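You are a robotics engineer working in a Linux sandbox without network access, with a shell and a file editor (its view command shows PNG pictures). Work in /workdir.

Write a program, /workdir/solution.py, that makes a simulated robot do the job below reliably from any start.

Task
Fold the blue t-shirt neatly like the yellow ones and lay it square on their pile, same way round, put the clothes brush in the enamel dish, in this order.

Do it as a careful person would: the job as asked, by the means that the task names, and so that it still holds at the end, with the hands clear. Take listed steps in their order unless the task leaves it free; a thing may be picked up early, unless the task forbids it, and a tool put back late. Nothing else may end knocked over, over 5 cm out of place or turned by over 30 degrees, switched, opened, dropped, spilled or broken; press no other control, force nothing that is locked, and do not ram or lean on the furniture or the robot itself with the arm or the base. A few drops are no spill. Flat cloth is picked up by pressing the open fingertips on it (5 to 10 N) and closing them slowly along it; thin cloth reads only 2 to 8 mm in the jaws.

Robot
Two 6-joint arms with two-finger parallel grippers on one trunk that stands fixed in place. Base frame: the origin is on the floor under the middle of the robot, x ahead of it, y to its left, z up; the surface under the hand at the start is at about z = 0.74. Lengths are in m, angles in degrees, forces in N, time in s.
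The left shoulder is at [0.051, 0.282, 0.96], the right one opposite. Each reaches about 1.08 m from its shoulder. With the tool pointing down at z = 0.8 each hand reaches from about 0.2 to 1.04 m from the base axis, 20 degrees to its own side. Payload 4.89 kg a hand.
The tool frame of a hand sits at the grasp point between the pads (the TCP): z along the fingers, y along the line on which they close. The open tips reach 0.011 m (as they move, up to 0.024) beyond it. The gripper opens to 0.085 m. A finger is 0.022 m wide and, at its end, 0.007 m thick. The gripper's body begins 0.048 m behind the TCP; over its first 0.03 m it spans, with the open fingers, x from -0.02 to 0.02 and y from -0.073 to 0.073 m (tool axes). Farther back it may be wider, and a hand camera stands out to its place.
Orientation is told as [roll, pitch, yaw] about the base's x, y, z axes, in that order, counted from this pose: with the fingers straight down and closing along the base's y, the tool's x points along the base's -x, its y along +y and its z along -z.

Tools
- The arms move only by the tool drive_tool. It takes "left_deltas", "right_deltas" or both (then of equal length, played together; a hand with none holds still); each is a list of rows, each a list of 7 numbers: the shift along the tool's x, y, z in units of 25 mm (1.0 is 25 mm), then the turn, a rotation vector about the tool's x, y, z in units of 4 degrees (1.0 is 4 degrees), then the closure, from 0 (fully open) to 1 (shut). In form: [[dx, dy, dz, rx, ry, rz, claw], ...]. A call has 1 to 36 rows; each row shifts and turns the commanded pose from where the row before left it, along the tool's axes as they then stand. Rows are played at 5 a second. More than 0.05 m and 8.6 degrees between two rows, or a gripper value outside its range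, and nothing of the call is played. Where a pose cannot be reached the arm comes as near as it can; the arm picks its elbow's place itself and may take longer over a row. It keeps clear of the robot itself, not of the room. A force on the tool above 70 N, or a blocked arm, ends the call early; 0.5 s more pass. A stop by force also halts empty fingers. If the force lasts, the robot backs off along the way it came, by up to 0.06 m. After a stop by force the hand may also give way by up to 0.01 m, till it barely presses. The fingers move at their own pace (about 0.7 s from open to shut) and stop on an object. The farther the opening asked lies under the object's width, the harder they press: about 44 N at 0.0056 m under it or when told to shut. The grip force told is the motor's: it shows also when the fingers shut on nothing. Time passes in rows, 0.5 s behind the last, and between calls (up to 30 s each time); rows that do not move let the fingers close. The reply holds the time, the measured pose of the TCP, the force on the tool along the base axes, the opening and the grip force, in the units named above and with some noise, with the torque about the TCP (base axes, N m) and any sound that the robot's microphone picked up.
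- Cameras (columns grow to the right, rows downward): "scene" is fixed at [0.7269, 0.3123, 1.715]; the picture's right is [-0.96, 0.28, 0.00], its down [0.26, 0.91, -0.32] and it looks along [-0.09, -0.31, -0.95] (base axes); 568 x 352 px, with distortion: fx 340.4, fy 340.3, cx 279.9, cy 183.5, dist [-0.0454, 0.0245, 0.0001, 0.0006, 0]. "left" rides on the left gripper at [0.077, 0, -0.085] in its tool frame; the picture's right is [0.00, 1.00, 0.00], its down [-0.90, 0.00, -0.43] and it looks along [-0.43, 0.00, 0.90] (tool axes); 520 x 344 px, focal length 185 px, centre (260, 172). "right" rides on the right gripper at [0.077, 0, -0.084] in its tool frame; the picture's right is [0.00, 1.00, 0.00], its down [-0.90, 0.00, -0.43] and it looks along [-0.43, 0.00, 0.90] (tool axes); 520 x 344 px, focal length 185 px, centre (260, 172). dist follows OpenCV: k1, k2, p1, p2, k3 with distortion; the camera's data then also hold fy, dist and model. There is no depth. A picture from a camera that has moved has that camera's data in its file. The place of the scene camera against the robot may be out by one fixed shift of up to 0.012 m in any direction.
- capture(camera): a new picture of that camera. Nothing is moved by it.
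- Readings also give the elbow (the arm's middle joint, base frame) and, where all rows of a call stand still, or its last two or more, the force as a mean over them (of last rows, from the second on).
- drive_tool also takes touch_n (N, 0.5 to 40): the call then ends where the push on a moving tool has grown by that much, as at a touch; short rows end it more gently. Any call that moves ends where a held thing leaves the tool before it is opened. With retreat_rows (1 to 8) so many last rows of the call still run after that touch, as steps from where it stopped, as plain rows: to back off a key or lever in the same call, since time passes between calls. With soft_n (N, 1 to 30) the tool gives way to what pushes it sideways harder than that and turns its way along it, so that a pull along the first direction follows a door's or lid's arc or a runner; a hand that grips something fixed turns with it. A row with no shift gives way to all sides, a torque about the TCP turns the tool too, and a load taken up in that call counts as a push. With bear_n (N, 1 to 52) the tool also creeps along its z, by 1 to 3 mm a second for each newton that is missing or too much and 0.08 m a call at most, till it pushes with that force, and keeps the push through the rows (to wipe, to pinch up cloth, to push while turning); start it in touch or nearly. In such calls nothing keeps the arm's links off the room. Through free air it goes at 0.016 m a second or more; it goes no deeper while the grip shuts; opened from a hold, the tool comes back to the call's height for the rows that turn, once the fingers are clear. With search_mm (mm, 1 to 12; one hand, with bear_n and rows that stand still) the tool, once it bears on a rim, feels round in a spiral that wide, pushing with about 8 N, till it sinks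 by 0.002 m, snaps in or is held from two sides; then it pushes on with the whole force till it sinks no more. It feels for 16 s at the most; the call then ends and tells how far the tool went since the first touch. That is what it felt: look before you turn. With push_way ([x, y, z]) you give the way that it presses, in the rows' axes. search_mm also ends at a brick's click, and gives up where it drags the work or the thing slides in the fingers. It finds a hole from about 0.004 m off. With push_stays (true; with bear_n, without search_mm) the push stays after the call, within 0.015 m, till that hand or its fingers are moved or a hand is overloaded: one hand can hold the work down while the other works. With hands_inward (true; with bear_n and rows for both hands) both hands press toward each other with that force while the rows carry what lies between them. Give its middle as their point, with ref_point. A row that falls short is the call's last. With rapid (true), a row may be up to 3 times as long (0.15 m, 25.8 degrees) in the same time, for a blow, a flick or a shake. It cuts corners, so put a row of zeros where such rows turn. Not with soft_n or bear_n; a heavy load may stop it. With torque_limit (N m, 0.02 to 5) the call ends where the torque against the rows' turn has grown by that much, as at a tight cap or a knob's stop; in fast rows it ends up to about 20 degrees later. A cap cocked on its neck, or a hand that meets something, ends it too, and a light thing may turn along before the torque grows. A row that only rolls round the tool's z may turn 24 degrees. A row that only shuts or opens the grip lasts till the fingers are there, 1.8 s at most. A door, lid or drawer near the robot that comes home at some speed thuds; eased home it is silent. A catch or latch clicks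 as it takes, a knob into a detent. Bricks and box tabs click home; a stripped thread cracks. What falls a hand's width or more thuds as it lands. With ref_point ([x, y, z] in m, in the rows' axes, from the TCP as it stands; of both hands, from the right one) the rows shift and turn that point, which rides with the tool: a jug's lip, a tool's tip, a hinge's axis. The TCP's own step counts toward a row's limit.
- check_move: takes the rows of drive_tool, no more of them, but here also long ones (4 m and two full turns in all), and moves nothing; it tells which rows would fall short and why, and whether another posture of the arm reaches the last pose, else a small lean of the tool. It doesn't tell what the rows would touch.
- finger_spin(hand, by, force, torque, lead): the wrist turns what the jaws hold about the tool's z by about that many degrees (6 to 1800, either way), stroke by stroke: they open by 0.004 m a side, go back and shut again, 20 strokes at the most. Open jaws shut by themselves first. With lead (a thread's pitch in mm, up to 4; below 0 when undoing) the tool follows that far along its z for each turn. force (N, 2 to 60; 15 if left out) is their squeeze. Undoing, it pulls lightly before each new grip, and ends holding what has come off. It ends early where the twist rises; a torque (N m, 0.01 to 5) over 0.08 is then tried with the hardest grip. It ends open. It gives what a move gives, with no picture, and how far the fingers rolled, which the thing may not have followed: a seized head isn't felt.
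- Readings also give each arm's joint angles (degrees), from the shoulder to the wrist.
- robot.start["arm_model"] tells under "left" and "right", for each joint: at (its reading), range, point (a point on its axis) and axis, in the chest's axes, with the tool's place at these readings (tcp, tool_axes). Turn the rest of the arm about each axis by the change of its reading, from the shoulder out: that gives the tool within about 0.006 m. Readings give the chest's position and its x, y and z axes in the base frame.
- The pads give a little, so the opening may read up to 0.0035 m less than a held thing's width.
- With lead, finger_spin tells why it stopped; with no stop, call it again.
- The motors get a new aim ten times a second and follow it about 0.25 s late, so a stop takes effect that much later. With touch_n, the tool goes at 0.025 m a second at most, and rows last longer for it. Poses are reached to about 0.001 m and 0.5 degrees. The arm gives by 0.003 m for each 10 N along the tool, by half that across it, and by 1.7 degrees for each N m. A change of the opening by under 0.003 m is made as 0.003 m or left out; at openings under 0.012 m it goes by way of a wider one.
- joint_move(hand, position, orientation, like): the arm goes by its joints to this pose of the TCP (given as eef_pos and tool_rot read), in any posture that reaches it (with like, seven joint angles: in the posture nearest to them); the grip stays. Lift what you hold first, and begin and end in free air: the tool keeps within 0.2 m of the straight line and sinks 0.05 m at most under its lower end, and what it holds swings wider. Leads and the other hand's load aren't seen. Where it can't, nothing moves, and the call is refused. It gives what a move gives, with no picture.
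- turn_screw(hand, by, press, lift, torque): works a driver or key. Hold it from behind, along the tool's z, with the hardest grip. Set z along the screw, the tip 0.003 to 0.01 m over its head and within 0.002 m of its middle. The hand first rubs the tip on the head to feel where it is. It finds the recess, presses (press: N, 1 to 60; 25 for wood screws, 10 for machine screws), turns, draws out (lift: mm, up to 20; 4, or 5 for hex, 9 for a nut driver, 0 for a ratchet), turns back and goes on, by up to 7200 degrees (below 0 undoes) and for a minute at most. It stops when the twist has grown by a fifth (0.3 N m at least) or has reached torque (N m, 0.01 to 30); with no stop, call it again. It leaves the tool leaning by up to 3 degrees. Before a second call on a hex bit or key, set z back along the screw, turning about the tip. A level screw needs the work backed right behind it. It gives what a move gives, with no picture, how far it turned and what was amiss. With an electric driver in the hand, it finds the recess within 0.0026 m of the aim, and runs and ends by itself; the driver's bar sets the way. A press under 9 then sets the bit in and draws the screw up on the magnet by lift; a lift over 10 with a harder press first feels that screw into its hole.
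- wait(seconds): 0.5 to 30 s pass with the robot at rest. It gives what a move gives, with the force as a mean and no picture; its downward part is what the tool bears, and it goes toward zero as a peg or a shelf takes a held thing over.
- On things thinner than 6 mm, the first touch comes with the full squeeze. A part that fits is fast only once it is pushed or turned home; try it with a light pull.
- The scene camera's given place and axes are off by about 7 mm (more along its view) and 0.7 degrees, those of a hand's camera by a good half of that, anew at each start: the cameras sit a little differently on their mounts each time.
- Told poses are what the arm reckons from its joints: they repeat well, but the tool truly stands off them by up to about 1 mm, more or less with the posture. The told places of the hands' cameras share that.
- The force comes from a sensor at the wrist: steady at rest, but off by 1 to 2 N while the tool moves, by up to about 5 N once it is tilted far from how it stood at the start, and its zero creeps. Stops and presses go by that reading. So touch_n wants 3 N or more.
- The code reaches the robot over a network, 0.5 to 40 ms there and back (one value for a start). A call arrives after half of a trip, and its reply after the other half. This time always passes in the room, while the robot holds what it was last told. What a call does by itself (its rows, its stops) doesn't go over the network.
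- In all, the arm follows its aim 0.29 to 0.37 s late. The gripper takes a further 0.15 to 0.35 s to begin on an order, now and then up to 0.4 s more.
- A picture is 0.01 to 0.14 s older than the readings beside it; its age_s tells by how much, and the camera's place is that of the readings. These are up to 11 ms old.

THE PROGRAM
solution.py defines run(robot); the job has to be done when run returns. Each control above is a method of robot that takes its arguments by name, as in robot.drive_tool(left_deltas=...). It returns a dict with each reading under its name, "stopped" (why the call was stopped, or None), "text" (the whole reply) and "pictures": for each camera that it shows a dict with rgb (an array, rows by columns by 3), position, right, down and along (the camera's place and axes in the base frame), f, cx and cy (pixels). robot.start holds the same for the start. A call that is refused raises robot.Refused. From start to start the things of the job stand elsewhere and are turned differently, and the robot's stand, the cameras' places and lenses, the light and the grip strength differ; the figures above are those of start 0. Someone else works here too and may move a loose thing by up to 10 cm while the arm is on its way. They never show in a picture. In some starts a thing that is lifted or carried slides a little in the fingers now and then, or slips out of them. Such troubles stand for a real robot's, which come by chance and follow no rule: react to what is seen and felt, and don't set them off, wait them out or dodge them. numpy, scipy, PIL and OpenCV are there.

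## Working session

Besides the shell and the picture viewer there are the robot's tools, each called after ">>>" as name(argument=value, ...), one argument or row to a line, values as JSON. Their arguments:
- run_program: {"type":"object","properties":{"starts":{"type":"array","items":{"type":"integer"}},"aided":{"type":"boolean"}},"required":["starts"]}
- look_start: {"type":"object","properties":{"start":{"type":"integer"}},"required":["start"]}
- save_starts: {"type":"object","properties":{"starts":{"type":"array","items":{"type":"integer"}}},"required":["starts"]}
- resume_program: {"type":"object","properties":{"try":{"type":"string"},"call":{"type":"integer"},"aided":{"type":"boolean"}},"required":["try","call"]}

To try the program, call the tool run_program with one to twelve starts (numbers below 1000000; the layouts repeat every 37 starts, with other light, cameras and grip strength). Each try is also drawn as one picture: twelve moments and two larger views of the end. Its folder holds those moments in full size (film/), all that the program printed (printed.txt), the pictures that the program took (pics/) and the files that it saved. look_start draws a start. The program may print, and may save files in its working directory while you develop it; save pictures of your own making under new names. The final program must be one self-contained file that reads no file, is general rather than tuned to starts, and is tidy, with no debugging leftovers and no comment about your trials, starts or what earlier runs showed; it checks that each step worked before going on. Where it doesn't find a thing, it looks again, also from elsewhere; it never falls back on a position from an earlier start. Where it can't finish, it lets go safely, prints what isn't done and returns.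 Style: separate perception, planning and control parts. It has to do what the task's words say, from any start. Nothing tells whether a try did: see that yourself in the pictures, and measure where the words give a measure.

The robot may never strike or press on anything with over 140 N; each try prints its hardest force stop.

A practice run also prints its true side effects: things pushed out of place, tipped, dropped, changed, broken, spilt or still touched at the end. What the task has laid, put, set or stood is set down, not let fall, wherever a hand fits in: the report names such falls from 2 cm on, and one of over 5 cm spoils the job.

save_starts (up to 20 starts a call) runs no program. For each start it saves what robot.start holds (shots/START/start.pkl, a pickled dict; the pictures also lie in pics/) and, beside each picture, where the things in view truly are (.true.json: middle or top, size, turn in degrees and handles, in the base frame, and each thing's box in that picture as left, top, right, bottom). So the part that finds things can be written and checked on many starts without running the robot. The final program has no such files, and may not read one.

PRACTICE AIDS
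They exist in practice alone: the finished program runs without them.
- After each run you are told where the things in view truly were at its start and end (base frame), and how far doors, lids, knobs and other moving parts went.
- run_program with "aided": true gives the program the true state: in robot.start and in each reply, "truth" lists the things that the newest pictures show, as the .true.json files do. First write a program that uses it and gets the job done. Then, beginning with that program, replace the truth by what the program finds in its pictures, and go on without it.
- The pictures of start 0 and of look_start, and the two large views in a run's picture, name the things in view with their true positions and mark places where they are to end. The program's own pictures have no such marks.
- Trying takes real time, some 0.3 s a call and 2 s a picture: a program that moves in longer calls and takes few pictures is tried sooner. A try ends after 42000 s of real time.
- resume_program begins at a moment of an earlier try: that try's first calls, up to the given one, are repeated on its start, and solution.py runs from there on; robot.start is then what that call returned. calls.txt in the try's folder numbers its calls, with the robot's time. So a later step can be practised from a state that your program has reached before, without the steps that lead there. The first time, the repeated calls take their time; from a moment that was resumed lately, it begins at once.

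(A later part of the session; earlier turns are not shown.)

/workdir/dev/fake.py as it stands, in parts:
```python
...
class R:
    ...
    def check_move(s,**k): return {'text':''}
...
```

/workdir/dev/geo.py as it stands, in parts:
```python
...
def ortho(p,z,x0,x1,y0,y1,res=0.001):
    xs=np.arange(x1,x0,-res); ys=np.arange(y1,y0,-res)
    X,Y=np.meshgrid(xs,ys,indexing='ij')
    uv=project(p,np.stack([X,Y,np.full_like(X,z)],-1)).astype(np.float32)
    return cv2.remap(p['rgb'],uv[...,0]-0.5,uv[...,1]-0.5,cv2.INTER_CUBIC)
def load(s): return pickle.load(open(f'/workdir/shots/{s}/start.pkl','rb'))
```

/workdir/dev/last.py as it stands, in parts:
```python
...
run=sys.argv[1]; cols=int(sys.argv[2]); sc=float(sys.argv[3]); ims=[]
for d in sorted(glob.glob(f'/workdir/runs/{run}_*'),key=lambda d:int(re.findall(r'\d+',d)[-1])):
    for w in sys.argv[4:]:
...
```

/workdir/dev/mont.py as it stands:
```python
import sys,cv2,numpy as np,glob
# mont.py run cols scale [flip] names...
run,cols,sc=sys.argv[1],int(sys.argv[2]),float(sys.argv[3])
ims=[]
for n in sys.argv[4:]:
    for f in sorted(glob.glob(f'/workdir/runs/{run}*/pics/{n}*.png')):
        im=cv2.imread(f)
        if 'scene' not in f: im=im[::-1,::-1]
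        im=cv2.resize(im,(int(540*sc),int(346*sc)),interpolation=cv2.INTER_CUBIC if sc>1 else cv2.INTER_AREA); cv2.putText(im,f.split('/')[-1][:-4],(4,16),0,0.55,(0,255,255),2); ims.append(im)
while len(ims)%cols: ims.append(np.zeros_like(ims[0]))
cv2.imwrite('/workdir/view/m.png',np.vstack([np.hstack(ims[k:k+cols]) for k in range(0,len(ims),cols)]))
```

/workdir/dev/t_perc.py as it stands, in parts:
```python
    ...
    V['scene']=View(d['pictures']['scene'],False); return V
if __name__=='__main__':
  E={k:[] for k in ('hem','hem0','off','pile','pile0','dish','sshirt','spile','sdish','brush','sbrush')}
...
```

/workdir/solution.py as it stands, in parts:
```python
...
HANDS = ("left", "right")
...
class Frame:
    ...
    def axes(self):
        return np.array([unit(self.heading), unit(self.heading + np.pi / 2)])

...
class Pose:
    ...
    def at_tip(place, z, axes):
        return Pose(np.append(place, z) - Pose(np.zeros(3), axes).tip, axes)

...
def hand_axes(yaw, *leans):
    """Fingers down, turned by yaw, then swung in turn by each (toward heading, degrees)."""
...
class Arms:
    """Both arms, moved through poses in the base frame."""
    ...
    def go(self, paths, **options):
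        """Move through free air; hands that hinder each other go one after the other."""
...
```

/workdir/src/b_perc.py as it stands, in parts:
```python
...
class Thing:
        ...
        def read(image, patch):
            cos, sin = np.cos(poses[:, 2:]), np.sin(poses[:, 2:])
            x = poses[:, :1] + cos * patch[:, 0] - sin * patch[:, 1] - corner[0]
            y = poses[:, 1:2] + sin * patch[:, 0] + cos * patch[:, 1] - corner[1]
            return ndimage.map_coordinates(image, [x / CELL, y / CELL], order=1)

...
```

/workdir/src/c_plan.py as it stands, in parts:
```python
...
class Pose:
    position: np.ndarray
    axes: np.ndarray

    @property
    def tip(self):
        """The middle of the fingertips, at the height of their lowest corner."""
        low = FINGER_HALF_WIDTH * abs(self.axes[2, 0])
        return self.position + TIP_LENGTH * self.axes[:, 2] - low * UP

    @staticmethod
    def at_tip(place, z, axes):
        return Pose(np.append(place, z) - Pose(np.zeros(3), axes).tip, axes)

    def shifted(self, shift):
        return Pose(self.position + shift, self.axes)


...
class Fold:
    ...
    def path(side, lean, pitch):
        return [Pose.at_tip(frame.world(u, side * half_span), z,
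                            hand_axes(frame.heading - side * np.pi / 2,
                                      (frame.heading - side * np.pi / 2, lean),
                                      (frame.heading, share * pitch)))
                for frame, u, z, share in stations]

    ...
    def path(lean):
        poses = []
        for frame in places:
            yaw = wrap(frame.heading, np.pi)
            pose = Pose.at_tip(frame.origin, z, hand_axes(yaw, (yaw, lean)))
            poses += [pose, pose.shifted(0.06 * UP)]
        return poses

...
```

View /workdir/view/m.png

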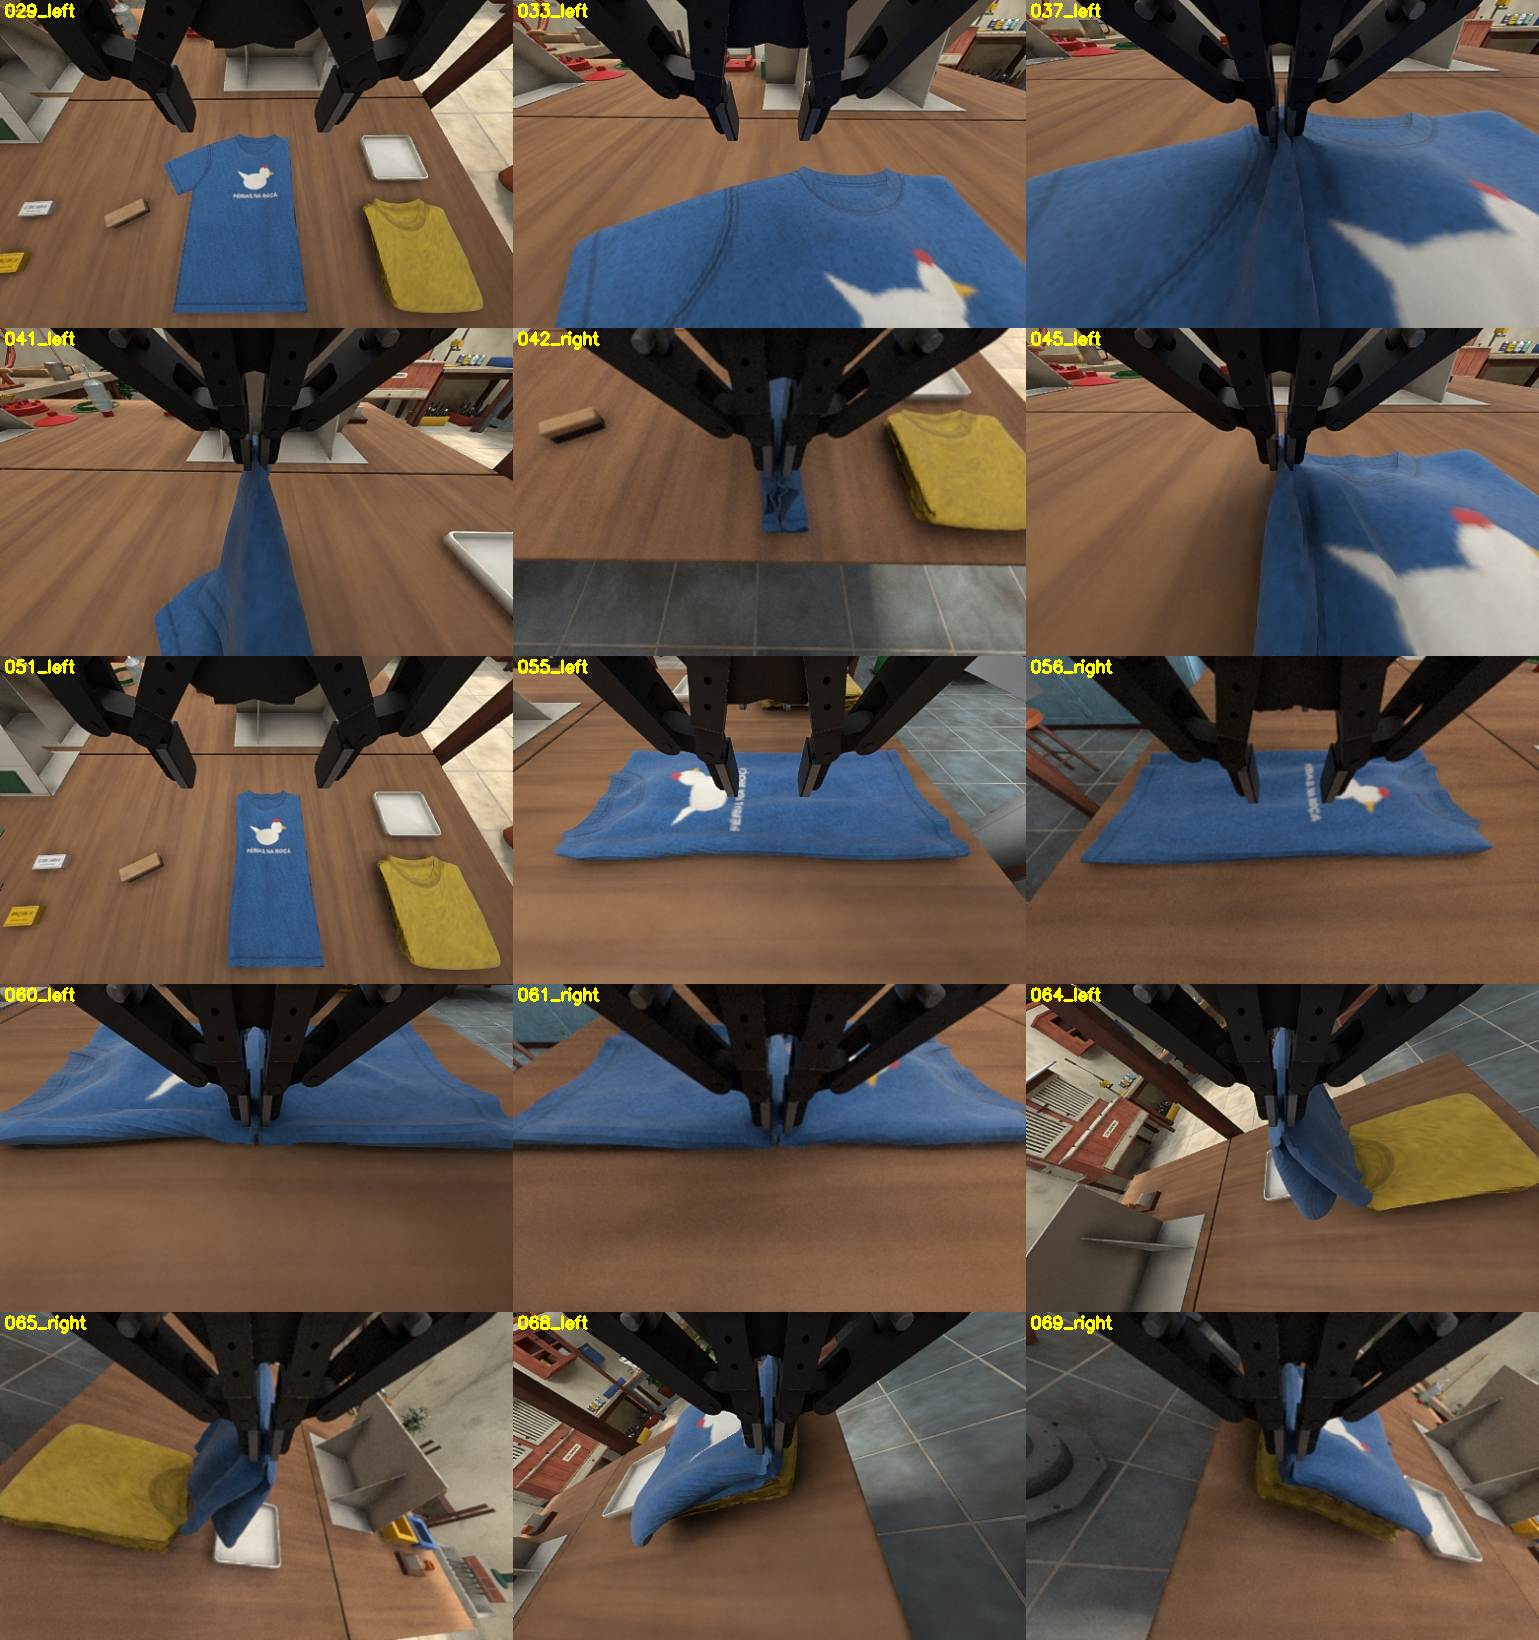

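```bash
cd /workdir && cat > dev/pk.py <<'E'
import sys,cv2,numpy as np,glob,re,json
sys.path.insert(0,'dev'); from geo import *
# pk.py RUN : ortho of the packet picture (first right picture after '== packet'), with the pile's outline
def pic(f):
    p=json.load(open(f[:-4]+'.json')); p['rgb']=cv2.imread(f); return p
if __name__=='__main__':
  run=sys.argv[1]; ims=[]
  for d in sorted(glob.glob(f'/workdir/runs/{run}_*'),key=lambda d:int(re.findall(r'\d+',d)[-1])):
    L=open(d+'/log.txt').read()
    m=re.findall(r'== look .*G\(o=\[\s*(\S+)\s+(\S+)\s*\] hd=(\S+) w=(\S+) l=(\S+)',L)
    if '== packet' not in L: continue
    ox,oy,hd,w,l=map(float,m[-1])
    best=None
    for f in sorted(glob.glob(d+'/pics/*_right.png')):
        p=pic(f); o=ortho(p,0.80,ox-.05,ox+.27,oy-.16,oy+.16,0.0008)
        blue=((o[...,0].astype(int)-o[...,2])>30).mean()
        if abs(p['position'][2]-1.12)<.03 and blue>.25 and best is None: best=o
    if best is None: continue
    o=best.copy(); c,s=np.cos(np.radians(hd)),np.sin(np.radians(hd))
    for g,col in((0.006,(0,255,255)),(0.021,(0,0,255))):
        P=np.array([(-g,-w/2-g),(l+g,-w/2-g),(l+g,w/2+g),(-g,w/2+g)])@np.array([[c,s],[-s,c]])+[ox,oy]
        px=np.column_stack([(oy+.16-P[:,1])/.0008,(ox+.27-P[:,0])/.0008]).round().astype(np.int32)
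        cv2.polylines(o,[px],True,col,1)
    cv2.putText(o,d.split('start')[-1],(4,20),0,0.7,(0,255,255),2); ims.append(o[:400,:400])
  cols=4
  while len(ims)%cols: ims.append(np.zeros_like(ims[0]))
  cv2.imwrite('/workdir/view/m.png',np.vstack([np.hstack(ims[k:k+cols]) for k in range(0,len(ims),cols)]))
E
cat runs/006_start4/pics/074_right.json | head -c 600; python3 dev/pk.py 006
```

```text
{"position": [0.6631, -0.2044, 1.1253], "right": [0.0024, 1.0, -0.0027], "down": [0.9039, -0.001, 0.4278], "along": [0.4278, -0.0035, -0.9039], "f": 184.8, "cx": 260.0, "cy": 172.0, "age_s": 0.119}
```

View /workdir/view/m.png

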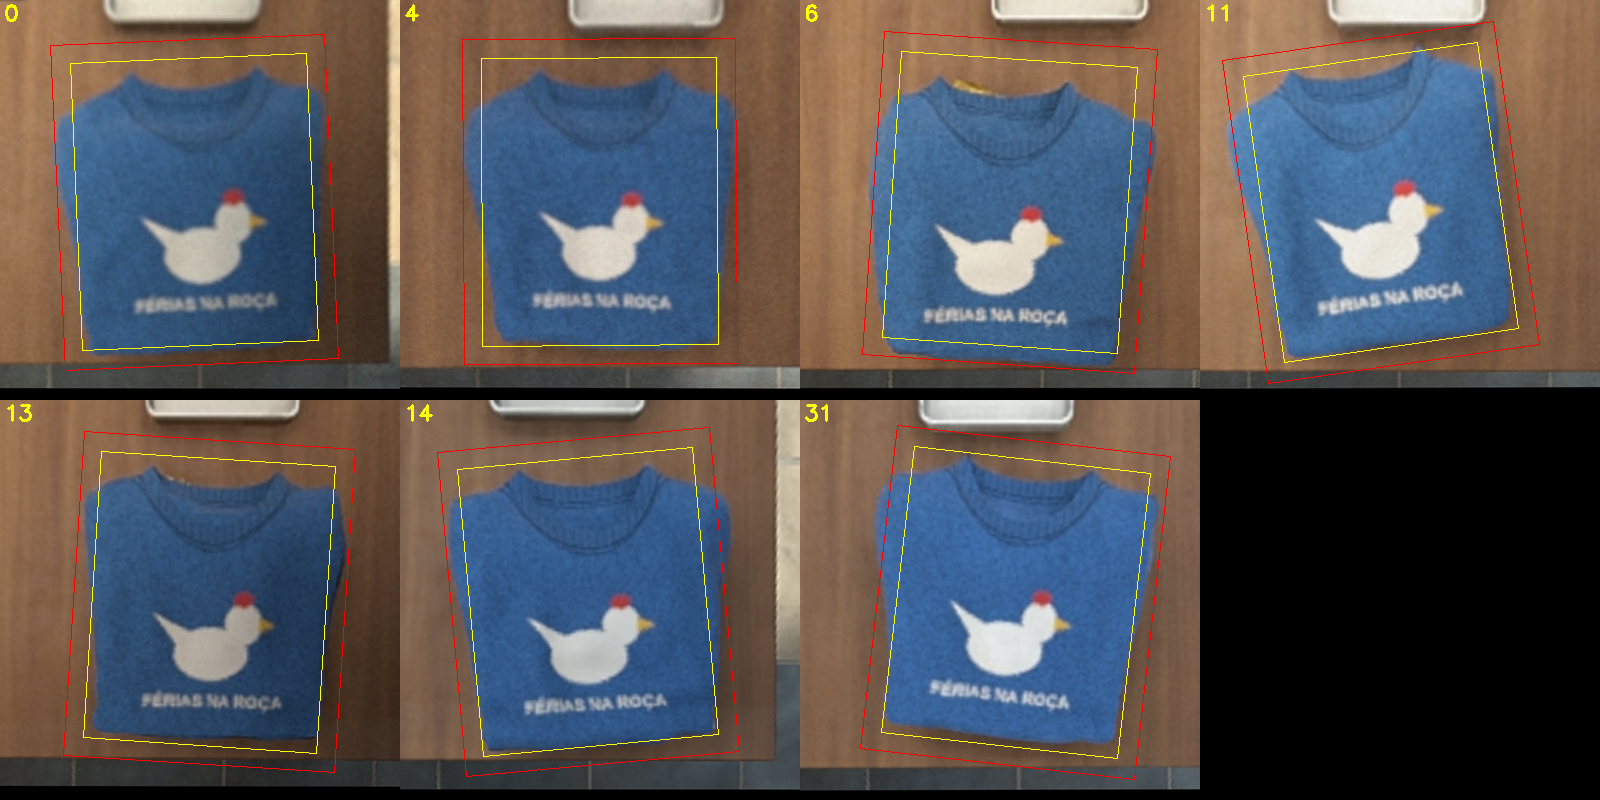

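```bash
cd /workdir && sed -n '9,45p' runs/006_start2/log.txt | cut -c1-420 | grep -v '^  File\|^    '; for s in 0 11 31; do echo ---- $s; sed -n '/== packet/,$p' runs/006_start$s/log.txt | grep -v truth | cut -c1-330 | grep -v '^  File\|^    '; done
```

```text
#8 drive_tool n=8 ['l', 'r'] t=11.1 rt=41 l[0.9353, 0.1431, 0.8461] F[-0.1, -0.3, 0.5] w0.0452 g0.1 r[0.5623, 0.1448, 0.8464] F[-0.3, 0.6, -0.3] w0.0452 g0.1
== hover (call 10)
   truth {'corners': [[0.891, 0.492, 0.743], [0.545, 0.407, 0.742], [0.545, 0.074, 0.742], [0.891, -0.012, 0.743]], 'top_z': 0.748, 'own_corners': [[0.545, 0.407, 0.742], [0.545, 0.074, 0.742], [0.891, -0.012, 0.743], [0.891, 0.492, 0.743]], 'neck': [0.979, 0.24, 0.742]}
#11 drive_tool n=2 ['l', 'r'] t=12.3 rt=53 l[0.9362, 0.1428, 0.7723] F[-0.8, -0.2, 0.1] w0.0452 g0.1 r[0.5631, 0.145, 0.7704] F[-1.0, 0.2, 0.3] w0.0452 g0.1
#12 drive_tool n=11 ['l', 'r', ('bear_n', 9.0)] t=15.3 rt=203 l[0.9381, 0.1643, 0.7669] F[-0.9, -2.5, 10.1] w0.0041 g21.9 r[0.5647, 0.1666, 0.7668] F[1.5, -3.0, 9.8] w0.0041 g22.2
== pinched (call 14)
   truth {'corners': [[0.892, 0.491, 0.742], [0.546, 0.406, 0.742], [0.547, 0.123, 0.743], [0.897, 0.029, 0.743]], 'top_z': 0.767, 'own_corners': [[0.546, 0.406, 0.742], [0.547, 0.123, 0.743], [0.897, 0.029, 0.743], [0.892, 0.491, 0.742]], 'neck': [0.98, 0.239, 0.742]}
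#15 drive_tool n=9 ['l', 'r'] t=17.1 rt=365 l[0.9357, 0.2319, 0.8538] F[-1.0, -0.8, -0.3] w0.0041 g21.7 r[0.5626, 0.2229, 0.8429] F[0.4, -1.0, -0.5] w0.0041 g22.0 !! right hand out of reach, approached as far as the arm can: row 5 (row 5: the arm would meet the other arm; short by 0.015 m and 0.0 degrees)
== lifted (call 18)
   truth {'corners': [[0.882, 0.498, 0.743], [0.546, 0.407, 0.742], [0.546, 0.21, 0.786], [0.992, 0.234, 0.806]], 'top_z': 0.848, 'own_corners': [[0.546, 0.407, 0.742], [0.545, 0.214, 0.775], [0.895, 0.147, 0.741], [0.892, 0.491, 0.742]], 'neck': [0.978, 0.241, 0.753]}
#19 drive_tool n=15 ['l', 'r'] t=18.2 rt=451 l[0.9366, 0.2425, 0.861] F[-0.7, -0.4, -0.7] w0.0041 g21.9 r[0.5638, 0.2336, 0.8503] F[0.4, -0.8, -0.9] w0.0041 g21.8 !! right hand out of reach, approached as far as the arm can: row 1 (row 1: the arm would meet the other arm; short by 0.004 m and 0.0 degrees)
== laid (call 21)
   truth {'corners': [[0.882, 0.498, 0.743], [0.546, 0.407, 0.742], [0.547, 0.22, 0.794], [0.993, 0.245, 0.813]], 'top_z': 0.855, 'own_corners': [[0.546, 0.407, 0.742], [0.546, 0.224, 0.783], [0.896, 0.167, 0.741], [0.892, 0.491, 0.742]], 'neck': [0.978, 0.245, 0.759]}
#22 drive_tool n=2 ['l', 'r'] t=19.8 rt=545 l[0.9366, 0.2425, 0.8607] F[-0.2, -0.7, -0.4] w0.0249 g0.1 r[0.5638, 0.2333, 0.85] F[0.0, -0.5, -0.6] w0.0252 g0.1
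#23 drive_tool n=4 ['l', 'r'] t=20.7 rt=548 l[0.9335, 0.2424, 0.8908] F[-0.3, -0.1, -0.1] w0.0249 g0.0 r[0.5634, 0.233, 0.8575] F[-0.7, -0.4, -0.7] w0.0252 g0.0 !! right hand out of reach, approached as far as the arm can: row 1 (row 1: the arm would meet the other arm; short by 0.022 m and 0.0 degrees)
#24 drive_tool n=10 ['l', 'r'] t=23.7 rt=559 l[0.743, 0.2399, 1.1099] F[1.0, -0.5, 0.0] w0.0853 g0.1 r[0.6861, -0.1236, 1.0419] F[-0.8, 0.1, 0.1] w0.0853 g0.1
== look (call 26) G(o=[0.5447 0.2975] hd=2.0 w=0.2074 l=0.4354 tp=-0.107 L=0.181 R=0.162 whole=True) G(o=[ 0.5476 -0.114 ] hd=-4.7 w=0.1759 l=0.2174 tp=0.091 L=0.091 R=0.092 whole=True)
   truth {'corners': [[0.883, 0.497, 0.743], [0.545, 0.407, 0.742], [0.552, 0.195, 0.742], [0.976, 0.226, 0.745]], 'top_z': 0.782, 'own_corners': [[0.545, 0.407, 0.742], [0.551, 0.207, 0.742], [0.893, 0.151, 0.741], [0.893, 0.49, 0.742]], 'neck': [0.976, 0.236, 0.742]}
#27 drive_tool n=13 ['l', 'r'] t=27.2 rt=574 l[0.8928, 0.3774, 0.8743] F[0.1, -0.2, 0.6] w0.0452 g0.2 r[0.5659, 0.3432, 0.8615] F[0.9, -0.7, -0.4] w0.0452 g0.1 !! left hand out of reach, approached as far as the arm can: row 12 (row 12: the arm would meet the other arm; short by 0.011 m and 0.0 degrees)
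#28 drive_tool n=1 ['l'] t=28.1 rt=577 l[0.8929, 0.3769, 0.8744] F[0.4, -0.1, 0.6] w0.0452 g0.2 r[0.5659, 0.3431, 0.8617] F[0.7, -0.8, -0.3] w0.0452 g0.1 !! left hand out of reach, approached as far as the arm can: row 1 (row 1: the arm would meet the other arm; short by 0.038 m and 1.0 degrees)
#29 drive_tool n=1 ['r'] t=29.1 rt=581 l[0.8929, 0.3774, 0.8743] F[0.5, -0.6, -0.1] w0.0452 g0.0 r[0.5562, 0.382, 0.8477] F[0.9, -0.6, -0.2] w0.0452 g0.1
#30 drive_tool n=1 ['l'] t=30.1 rt=585 l[0.8965, 0.3804, 0.8697] F[0.4, -0.1, -0.1] w0.0452 g0.0 r[0.5562, 0.3819, 0.8479] F[0.9, -0.4, 0.1] w0.0452 g0.0 !! left hand out of reach, approached as far as the arm can: row 1 (row 1: the arm would meet the other arm; short by 0.031 m and 0.0 degrees)
Traceback (most recent call last):
---- 0
== packet (call 65) G(o=[ 0.5365 -0.3086] hd=4.2 w=0.1985 l=0.2277 tp=0.136 L=0.111 R=0.112 whole=True) T(o=[ 0.9   -0.289] hd=90.0 True)
== brush (call 66) T(o=[0.6793 0.3331] hd=146.1 0.581154465675354)
#67 drive_tool n=6 ['l'] t=76.4 rt=2163 l[0.6795, 0.3336, 0.8307] F[-0.4, -0.3, -0.1] w0.0852 g0.2 r[0.6842, -0.2998, 1.0404] F[-0.2, -0.4, -0.2] w0.0852 g0.0
== overbrush (call 68) None
#69 drive_tool n=2 ['l'] t=78.2 rt=2169 l[0.6792, 0.3327, 0.7757] F[0.1, 0.5, -0.2] w0.0701 g0.0 r[0.684, -0.3, 1.0407] F[-0.2, -0.7, -0.2] w0.0852 g0.1
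#70 drive_tool n=3 ['l'] t=80.2 rt=2175 l[0.6791, 0.3327, 0.7759] F[-0.5, 0.2, 0.4] w0.0341 g43.6 r[0.6839, -0.2999, 1.0406] F[-0.3, -0.7, -0.3] w0.0852 g0.1
#71 drive_tool n=8 ['l'] t=83.4 rt=2187 l[0.6746, 0.0874, 0.8301] F[0.1, 0.0, -0.9] w0.0341 g44.2 r[0.6839, -0.2999, 1.0407] F[-0.4, -0.6, -0.6] w0.0852 g0.1
== overput (call 74)
#75 drive_tool n=2 ['l'] t=85.5 rt=2196 l[0.6754, 0.0859, 0.7853] F[0.0, 0.2, -1.0] w0.0341 g43.9 r[0.684, -0.2999, 1.0406] F[-0.5, -0.3, -0.5] w0.0852 g0.1
#76 drive_tool n=6 ['l', ('touch_n', 4.0)] t=86.9 rt=2200 l[0.6754, 0.0859, 0.7757] F[-0.2, -1.0, 0.6] w0.0341 g43.9 r[0.684, -0.2999, 1.0406] F[-0.4, -0.1, -0.4] w0.0852 g0.1 !! stopped in row 5 (left hand): the force on the tool changed by as much as was asked; the commanded pose now lies on the row's line, as far along as the
#77 drive_tool n=2 ['l'] t=88.6 rt=2205 l[0.6754, 0.0859, 0.7757] F[0.1, -0.9, 0.4] w0.0547 g0.0 r[0.6839, -0.2999, 1.0406] F[-0.4, -0.4, -0.1] w0.0852 g0.1
#78 drive_tool n=4 ['l'] t=90.0 rt=2209 l[0.6746, 0.086, 0.8756] F[0.5, 0.1, -0.4] w0.0547 g0.0 r[0.6839, -0.2999, 1.0406] F[-0.2, -0.2, -0.5] w0.0852 g0.1
#79 drive_tool n=9 ['l', 'r'] t=93.4 rt=2217 l[0.6202, 0.4163, 1.0411] F[0.5, -0.4, -0.6] w0.0852 g0.0 r[0.675, 0.0853, 0.94] F[-0.7, -0.1, 0.0] w0.0852 g0.1
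== brush (call 80) T(o=[0.6771 0.0868] hd=1.4 0.5954246520996094)
#81 drive_tool n=3 ['r'] t=95.7 rt=2223 l[0.6202, 0.4164, 1.041] F[1.0, -0.1, -0.5] w0.0852 g0.1 r[0.6771, 0.0879, 0.8315] F[-0.7, -0.4, 0.3] w0.0852 g0.1
== overbrush (call 82) None
#83 drive_tool n=2 ['r'] t=97.5 rt=2229 l[0.6202, 0.4165, 1.041] F[0.8, -0.5, -0.4] w0.0852 g0.0 r[0.677, 0.087, 0.7746] F[-0.3, -0.5, 0.2] w0.0701 g0.0
#84 drive_tool n=3 ['r'] t=99.6 rt=2236 l[0.6202, 0.4164, 1.0411] F[0.6, 0.0, -0.4] w0.0852 g0.1 r[0.677, 0.087, 0.7747] F[-0.2, -0.1, 0.2] w0.0341 g44.1
#85 drive_tool n=12 ['r'] t=102.3 rt=2244 l[0.6205, 0.4161, 1.0409] F[0.4, -0.3, -1.1] w0.0852 g0.0 r[0.8449, -0.1961, 0.832] F[-0.5, 0.2, -0.3] w0.0 g35.8 !! stopped in row 10 (right hand): the held thing left the tool; the commanded pose is now the measured one
== overput (call 88)
#89 drive_tool n=3 ['r'] t=104.5 rt=2253 l[0.6203, 0.4163, 1.0409] F[-0.2, 0.0, -0.8] w0.0852 g0.1 r[0.8998, -0.2879, 0.785] F[-0.6, 0.0, -0.1] w0.0 g35.5
#90 drive_tool n=6 ['r', ('touch_n', 4.0)] t=106.3 rt=2259 l[0.6204, 0.4163, 1.0409] F[-0.1, -0.4, -0.5] w0.0852 g0.1 r[0.8996, -0.2879, 0.768] F[-0.2, -0.3, 0.9] w0.0 g33.5 !! stopped in row 6 (right hand): the force on the tool changed by as much as was asked; the commanded pose now lies on the row's line, as far along as the 
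#91 drive_tool n=2 ['r'] t=109.1 rt=2266 l[0.6204, 0.4163, 1.0409] F[0.1, 0.4, -0.4] w0.0852 g0.0 r[0.8996, -0.2887, 0.7679] F[-0.6, -0.3, -0.4] w0.0547 g0.1
#92 drive_tool n=4 ['r'] t=110.6 rt=2271 l[0.6203, 0.4163, 1.0409] F[0.2, -0.2, -0.7] w0.0852 g0.1 r[0.8998, -0.2888, 0.8673] F[-0.5, -0.4, -0.9] w0.0547 g0.0
#93 drive_tool n=6 ['r'] t=112.4 rt=2275 l[0.6203, 0.4162, 1.0409] F[0.2, -0.5, -0.1] w0.0852 g0.1 r[0.7331, -0.3004, 1.0407] F[0.3, -0.5, -0.5] w0.0847 g0.0
== end (call 95)
---- 11
== packet (call 65) G(o=[ 0.5482 -0.2327] hd=9.0 w=0.1935 l=0.2328 tp=0.111 L=0.112 R=0.108 whole=True) T(o=[ 0.9   -0.239] hd=0.0 True)
== brush (call 66) T(o=[0.6571 0.4847] hd=10.0 0.7684280872344971)
#67 drive_tool n=6 ['l'] t=73.6 rt=2104 l[0.6576, 0.485, 0.8308] F[-0.5, -0.1, 0.5] w0.0851 g0.1 r[0.6942, -0.2182, 1.0394] F[0.8, 0.0, -0.7] w0.0851 g0.0
== overbrush (call 68) None
#69 drive_tool n=2 ['l'] t=74.7 rt=2108 l[0.6573, 0.4841, 0.7766] F[-0.6, 0.4, 4.3] w0.0729 g1.4 r[0.6941, -0.2182, 1.0393] F[0.6, -0.1, -1.1] w0.0851 g0.0
#70 drive_tool n=3 ['l'] t=76.9 rt=2116 l[0.6575, 0.4839, 0.775] F[0.1, 0.4, 0.7] w0.0 g20.6 r[0.6941, -0.2183, 1.0395] F[0.5, -0.5, -0.1] w0.0851 g0.1
#71 drive_tool n=10 ['l'] t=80.4 rt=2129 l[0.6763, 0.1296, 0.8307] F[-0.1, 0.4, 0.6] w0.0 g20.7 r[0.6941, -0.2182, 1.0394] F[0.7, -0.4, -0.2] w0.0851 g0.1
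== overput (call 74)
#75 drive_tool n=2 ['l'] t=82.3 rt=2137 l[0.6778, 0.128, 0.7851] F[0.1, 0.4, 1.0] w0.0 g20.6 r[0.694, -0.2183, 1.0395] F[0.2, -0.3, -0.7] w0.0851 g0.0
#76 drive_tool n=6 ['l', ('touch_n', 4.0)] t=84.3 rt=2144 l[0.6776, 0.1283, 0.7635] F[-0.3, 0.2, 1.3] w0.0 g21.0 r[0.694, -0.2184, 1.0395] F[0.5, -0.1, -0.6] w0.0851 g0.0 !! stopped in row 6 (left hand): the force on the tool changed by as much as was asked; the commanded pose now lies on the row's line, as far along as the tool
#77 drive_tool n=2 ['l'] t=86.1 rt=2148 l[0.6775, 0.1282, 0.7637] F[-0.6, 0.4, 0.5] w0.0551 g0.0 r[0.6941, -0.2183, 1.0395] F[0.2, -0.3, -0.5] w0.0851 g0.1
#78 drive_tool n=3 ['l'] t=87.3 rt=2152 l[0.6771, 0.1284, 0.8631] F[-0.3, 0.1, -0.2] w0.0551 g0.1 r[0.6942, -0.2183, 1.0394] F[0.3, -0.4, -0.6] w0.0851 g0.0
#79 drive_tool n=9 ['l', 'r'] t=89.9 rt=2159 l[0.6205, 0.4601, 1.0397] F[-0.1, -0.1, 0.3] w0.0851 g0.0 r[0.6767, 0.1301, 0.9396] F[0.5, -0.6, -0.4] w0.0851 g0.0
== brush (call 80) None
Traceback (most recent call last):
AttributeError: 'NoneType' object has no attribute 'frame'

---- 31
== packet (call 65) G(o=[ 0.5495 -0.2444] hd=-4.8 w=0.1960 l=0.2240 tp=0.251 L=0.117 R=0.112 whole=True) T(o=[ 0.895 -0.239] hd=0.0 True)
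== brush (call 66) T(o=[0.7523 0.4117] hd=151.6 0.7928252220153809)
#67 drive_tool n=6 ['l'] t=76.4 rt=2205 l[0.753, 0.4128, 0.8307] F[0.3, 0.3, 0.5] w0.0852 g0.4 r[0.6923, -0.2564, 1.0408] F[0.3, -0.1, 0.3] w0.0852 g0.1
== overbrush (call 68) T(o=[0.7496 0.4127] hd=153.7 0.692493736743927)
#69 drive_tool n=2 ['l'] t=77.8 rt=2210 l[0.7521, 0.412, 0.7748] F[-0.1, 0.4, -0.2] w0.0701 g0.0 r[0.6923, -0.2563, 1.0408] F[0.1, -0.1, 0.1] w0.0852 g0.0
#70 drive_tool n=3 ['l'] t=79.8 rt=2216 l[0.7521, 0.4119, 0.775] F[0.0, 0.3, 0.3] w0.0341 g31.8 r[0.6922, -0.2563, 1.0408] F[0.2, -0.4, 0.1] w0.0852 g0.1
#71 drive_tool n=9 ['l'] t=82.3 rt=2225 l[0.6793, 0.1289, 0.8311] F[0.4, 0.5, -1.0] w0.0341 g31.4 r[0.692, -0.2565, 1.041] F[0.5, -0.3, 0.2] w0.0852 g0.0
== overput (call 74)
#75 drive_tool n=2 ['l'] t=83.5 rt=2232 l[0.6786, 0.1295, 0.7859] F[0.2, -0.2, -0.1] w0.0341 g31.6 r[0.692, -0.2565, 1.0411] F[0.2, -0.4, 0.3] w0.0852 g0.0
#76 drive_tool n=6 ['l', ('touch_n', 4.0)] t=84.9 rt=2237 l[0.6781, 0.1296, 0.7751] F[0.1, -0.1, 1.2] w0.0341 g32.0 r[0.6921, -0.2566, 1.041] F[0.5, -0.4, 0.3] w0.0852 g0.1 !! stopped in row 5 (left hand): the force on the tool changed by as much as was asked; the commanded pose now lies on the row's line, as far along as the to
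#77 drive_tool n=2 ['l'] t=86.4 rt=2241 l[0.6781, 0.1296, 0.7751] F[0.4, 0.1, 0.5] w0.0547 g0.0 r[0.6921, -0.2566, 1.041] F[0.1, -0.4, 0.3] w0.0852 g0.1
#78 drive_tool n=4 ['l'] t=87.9 rt=2245 l[0.6782, 0.1295, 0.8752] F[0.5, 0.0, -0.2] w0.0547 g0.1 r[0.6922, -0.2565, 1.0409] F[0.5, -0.2, 0.0] w0.0852 g0.1
#79 drive_tool n=9 ['l', 'r'] t=90.4 rt=2251 l[0.6216, 0.4607, 1.0388] F[0.2, -0.3, -0.1] w0.0852 g0.1 r[0.6781, 0.13, 0.9401] F[0.2, -0.6, 0.3] w0.0852 g0.1
== brush (call 80) T(o=[0.6759 0.13  ] hd=0.0 0.8709677457809448)
#81 drive_tool n=3 ['r'] t=91.8 rt=2255 l[0.6211, 0.4596, 1.0388] F[0.1, -0.3, 0.5] w0.0852 g0.1 r[0.6757, 0.1292, 0.8313] F[0.1, -0.2, 0.8] w0.0852 g0.0
== overbrush (call 82) T(o=[0.6761 0.1292] hd=0.7 0.757237434387207)
#83 drive_tool n=2 ['r'] t=93.0 rt=2258 l[0.6211, 0.4596, 1.0388] F[0.0, 0.2, 0.3] w0.0852 g0.1 r[0.6765, 0.1302, 0.775] F[0.1, -0.5, 0.9] w0.0701 g0.1
#84 drive_tool n=3 ['r'] t=94.8 rt=2264 l[0.6215, 0.4596, 1.0385] F[0.3, -0.1, 0.0] w0.0852 g0.0 r[0.6766, 0.1302, 0.7749] F[0.4, -0.1, 0.3] w0.0341 g32.2
#85 drive_tool n=12 ['r'] t=96.2 rt=2269 l[0.6214, 0.4597, 1.0385] F[-0.1, 0.2, 0.1] w0.0852 g0.0 r[0.7207, 0.0542, 0.8313] F[0.2, -0.4, 0.5] w0.0 g24.3 !! stopped in row 5 (right hand): the held thing left the tool; the commanded pose is now the measured one
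== overput (call 88)
#89 drive_tool n=8 ['r'] t=99.5 rt=2281 l[0.6214, 0.4596, 1.0385] F[0.2, 0.1, 0.1] w0.0852 g0.0 r[0.8949, -0.2379, 0.7853] F[0.3, -0.2, 0.4] w0.0 g25.0
#90 drive_tool n=6 ['r', ('touch_n', 4.0)] t=101.3 rt=2287 l[0.6215, 0.4595, 1.0386] F[0.1, 0.0, 0.0] w0.0852 g0.0 r[0.8948, -0.238, 0.7679] F[-0.1, -0.4, 2.0] w0.0 g21.6 !! stopped in row 6 (right hand): the force on the tool changed by as much as was asked; the commanded pose now lies on the row's line, as far along as the too
#91 drive_tool n=2 ['r'] t=104.1 rt=2294 l[0.6215, 0.4595, 1.0385] F[0.2, -0.1, -0.2] w0.0852 g0.1 r[0.8945, -0.2389, 0.7676] F[0.4, -0.2, 0.9] w0.0557 g0.0
#92 drive_tool n=3 ['r'] t=105.3 rt=2298 l[0.6216, 0.4594, 1.0385] F[0.3, -0.3, 0.1] w0.0852 g0.0 r[0.8944, -0.2388, 0.8671] F[0.5, -0.4, -0.1] w0.0557 g0.1
#93 drive_tool n=6 ['r'] t=107.3 rt=2303 l[0.6214, 0.4593, 1.0386] F[0.1, 0.2, 0.0] w0.0852 g0.0 r[0.7422, -0.2573, 1.0416] F[0.9, 0.2, 0.6] w0.0852 g0.1
== end (call 95)
```

```bash
cd /workdir && python3 dev/mont.py 006_start2 3 0.95 015 016 019 020 021 023 024 029 030
```

```text
(no output)
```

View /workdir/view/m.png

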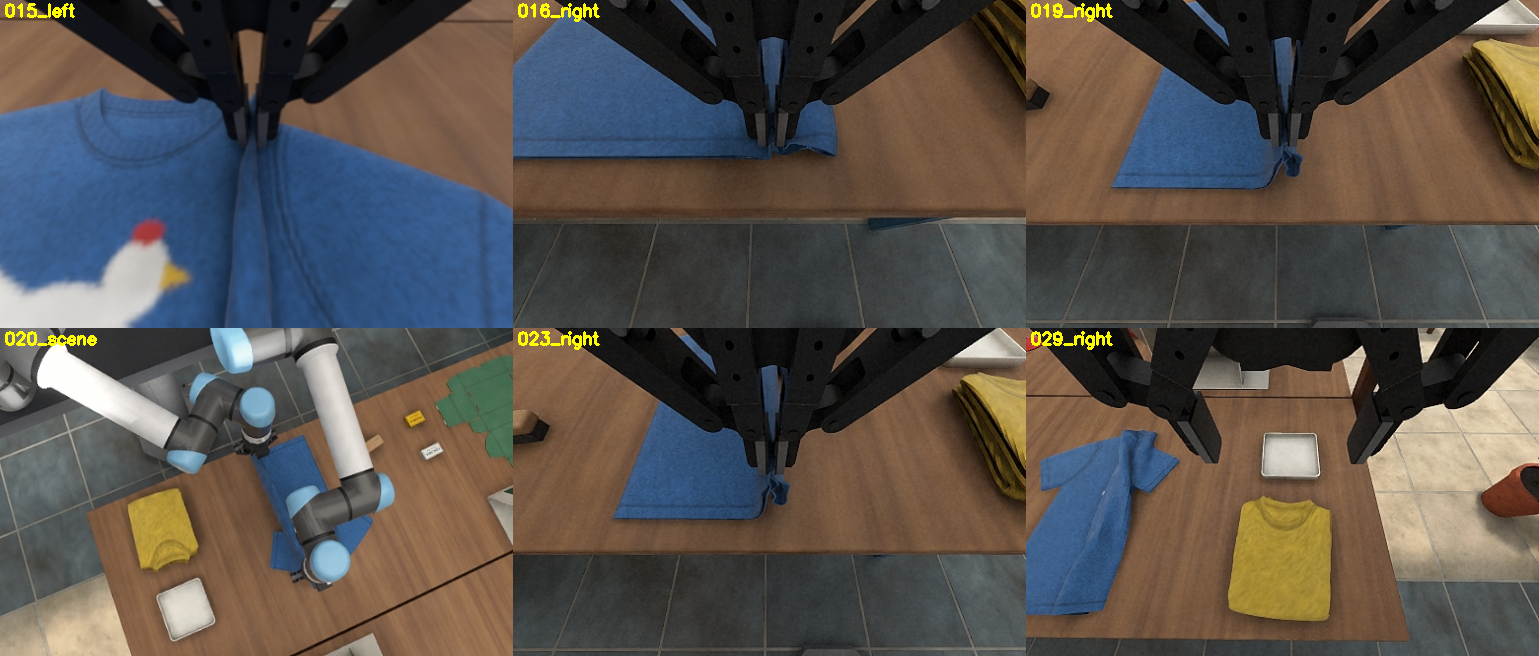

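```bash
cd /workdir && ls runs/006_start11/pics | tail -16 | tr '\n' ' '; ls runs/006_start0/pics | tail -26 | tr '\n' ' '; python3 - <<'E'
import cv2,numpy as np
fs=['11/pics/077_left','11/pics/079_left','11/pics/084_left','0/pics/077_left','0/pics/079_left','0/pics/095_right','4/pics/075_left','4/pics/079_left','4/pics/101_left']
ims=[]
for f in fs:
    im=cv2.imread('runs/006_start'+f+'.png')
    if im is None: print('no',f); im=np.zeros((344,520,3),np.uint8)
    im=im[::-1,::-1].copy(); cv2.putText(im,f,(4,16),0,.55,(0,255,255),2); ims.append(im)
cv2.imwrite('view/m.png',np.vstack([np.hstack(ims[k:k+3]) for k in range(0,9,3)]))
E
grep -E '^#(2[7-9]|3[0-9]) ' runs/006_start13/log.txt | cut -c1-250
```

```text
075_left.json 075_left.png 076_scene.json 076_scene.png 077_left.json 077_left.png 079_left.json 079_left.png 084_left.json 084_left.png 085_right.json 085_right.png 086_scene.json 086_scene.png 093_right.json 093_right.png 076_scene.json 076_scene.png 077_left.json 077_left.png 079_left.json 079_left.png 084_left.json 084_left.png 085_right.json 085_right.png 086_scene.json 086_scene.png 093_right.json 093_right.png 096_right.json 096_right.png 101_left.json 101_left.png 102_right.json 102_right.png 103_scene.json 103_scene.png 110_right.json 110_right.png 111_scene.json 111_scene.png no 0/pics/095_right
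#27 drive_tool n=11 ['l', 'r'] t=32.9 rt=835 l[0.9339, 0.2488, 0.8476] F[0.3, -0.6, -0.1] w0.0452 g0.0 r[0.5696, 0.2474, 0.8451] F[-0.1, 0.9, -0.3] w0.0449 g0.0
#30 drive_tool n=2 ['l', 'r'] t=34.8 rt=867 l[0.9337, 0.2478, 0.7715] F[0.3, -0.2, -0.7] w0.0452 g0.1 r[0.5662, 0.2474, 0.7703] F[-0.1, 0.2, -0.3] w0.0449 g0.0
#31 drive_tool n=11 ['l', 'r', ('bear_n', 9.0)] t=38.4 rt=998 l[0.9358, 0.2255, 0.7676] F[-1.0, 0.7, 9.6] w0.0048 g30.7 r[0.567, 0.2249, 0.7664] F[-0.4, 0.6, 10.7] w0.0056 g6.8
#34 drive_tool n=9 ['l', 'r'] t=41.0 rt=1111 l[0.9341, 0.0999, 0.9114] F[-0.3, -0.2, -0.4] w0.0048 g30.9 r[0.5661, 0.0997, 0.9116] F[0.2, 1.0, -0.7] w0.0044 g3.4
#38 drive_tool n=11 ['l', 'r'] t=44.7 rt=1277 l[0.9338, 0.2249, 0.7795] F[0.0, -0.7, 0.1] w0.0048 g30.7 r[0.5667, 0.2259, 0.7783] F[-0.1, 0.0, -0.3] w0.0044 g3.0[ WARN:0@0.043] global loadsave.cpp:275 findDecoder imread_('runs/006_start0/pics/095_right.png'): can't open/read file: check file path/integrity
```

View /workdir/view/m.png

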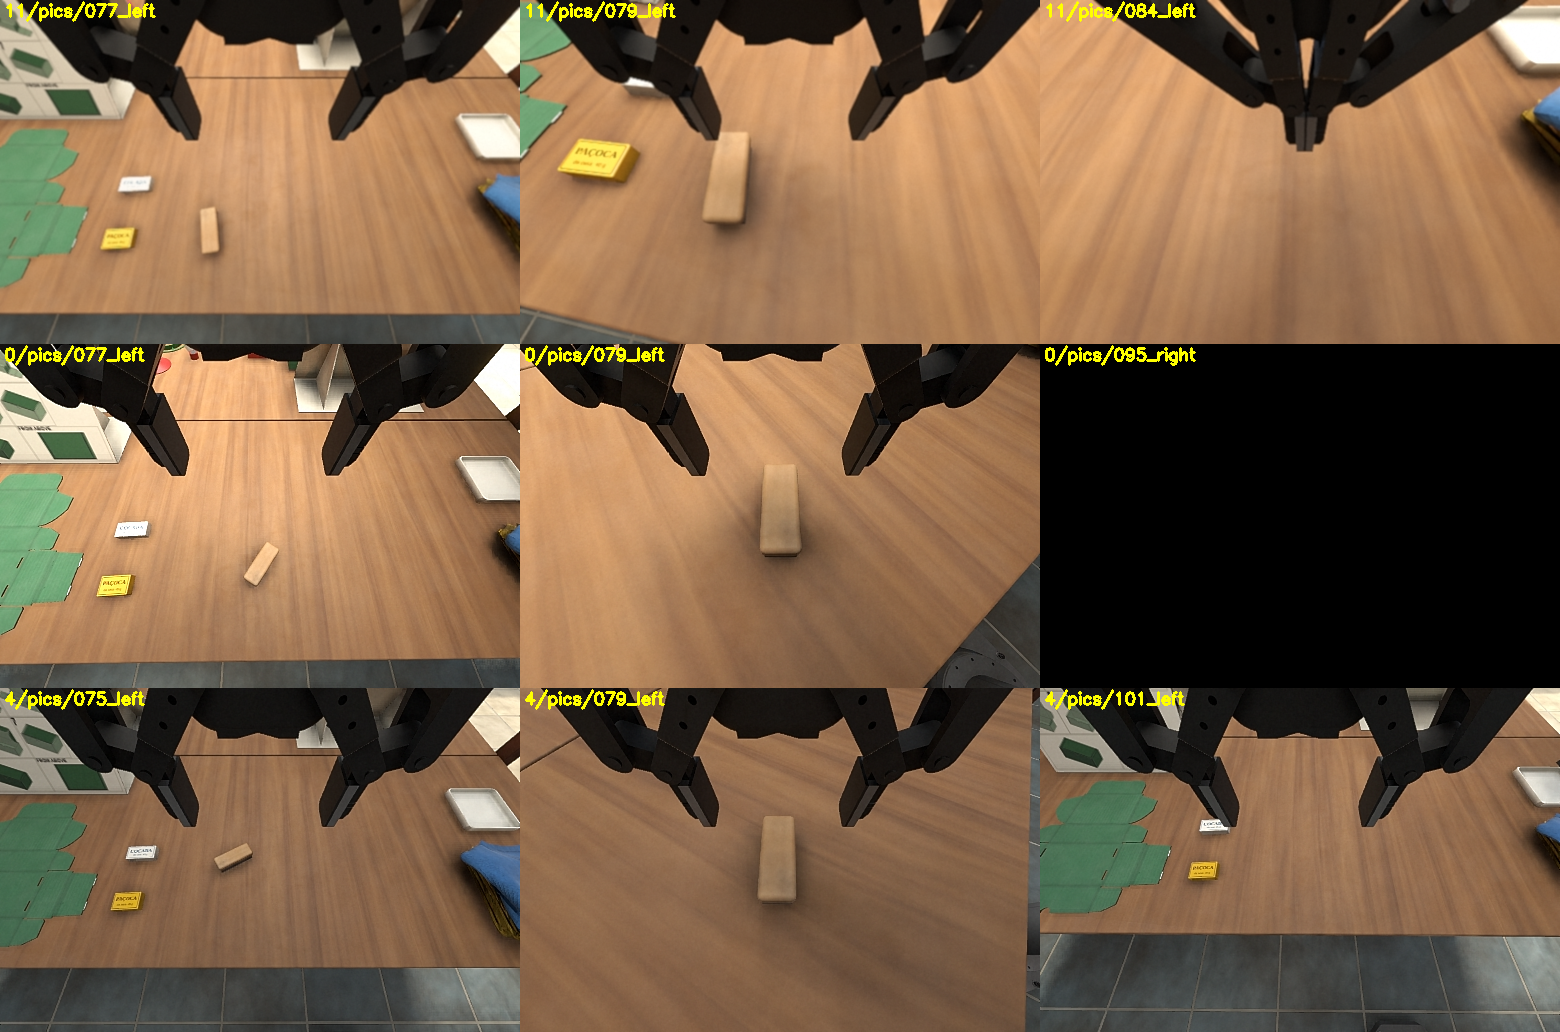

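```bash
cd /workdir && cat src/[a-d]_*.py > solution.py && cat >> solution.py <<'E'
import time
def rows_of(arms,paths):
    out={}
    for hand,path in paths.items():
        last=arms.pose(hand); out[hand+'_deltas']=[]
        for pose in path:
            shift = last.axes.T @ (pose.position - last.position) / 0.025
            turn = Rotation.from_matrix(last.axes.T @ pose.axes).as_rotvec(degrees=True) / 4
            out[hand+'_deltas'].append([*map(float,(*shift,*turn,0.6))]); last=pose
    return out
def run(robot):
    f=open('log.txt','w'); arms=Arms(robot); t0=time.time()
    arms.go({'left':[Pose(np.array([.74,.2,1.11]),hand_axes(0))],'right':[Pose(np.array([.69,-.15,1.04]),hand_axes(0))]})
    def chk(paths,show=False):
        t=time.time(); r=robot.check_move(**rows_of(arms,paths))
        if show: print({k:v for k,v in r.items() if k!='pictures'},round(time.time()-t,2),file=f,flush=True)
        return r
    def side(y,z,ll,rl,x=0.565):
        return {'left':[Pose.at_tip([x+.375,y],z,hand_axes(0,(0,ll)))],'right':[Pose.at_tip([x,y],z,hand_axes(0,(0,rl)))]}
    chk(side(.1,.8,10,0),True); chk(side(.3,.9,10,0),True)
    p=side(.1,.8,10,0); q=side(.3,.9,10,0); chk({h:p[h]+q[h]+p[h] for h in p},True)
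    chk({'right':[Pose.at_tip([1.0,.3],.8,hand_axes(0))]},True)
    def code(r):
        t=r['text']; return 'X' if 'meet' in t else ('r' if 'short by' in t else '.')
    for ll in (10,25):
      for rl in (-20,0,15,30):
        print('ll',ll,'rl',rl,*[f"z{z}:"+''.join(code(chk(side(y,z,ll,rl))) for y in (.18,.22,.26,.3,.34)) for z in (.75,.82,.9)],round(time.time()-t0),file=f,flush=True)
    for hs in (.07,.05,.04,.03):
        def half(l,x,y,z,p): return {h:[Pose.at_tip([x,y+s*hs],z,hand_axes(-s*np.pi/2,(-s*np.pi/2,l),(0,p)))] for h,s in zip(HANDS,(1,-1))}
        print('hs',hs,*[f"{(x,y)}:"+''.join(code(chk(half(l,x,y,z,p))) for l in (5,10,15,20,25,30)) for x,y,z,p in ((.75,.14,.745,0),(.8,-.3,1.0,30),(.56,-.3,.8,30))],round(time.time()-t0),file=f,flush=True)
    print(robot.wait(seconds=0.5)['clock'],file=f,flush=True)
E
```

```text
(no output)
```

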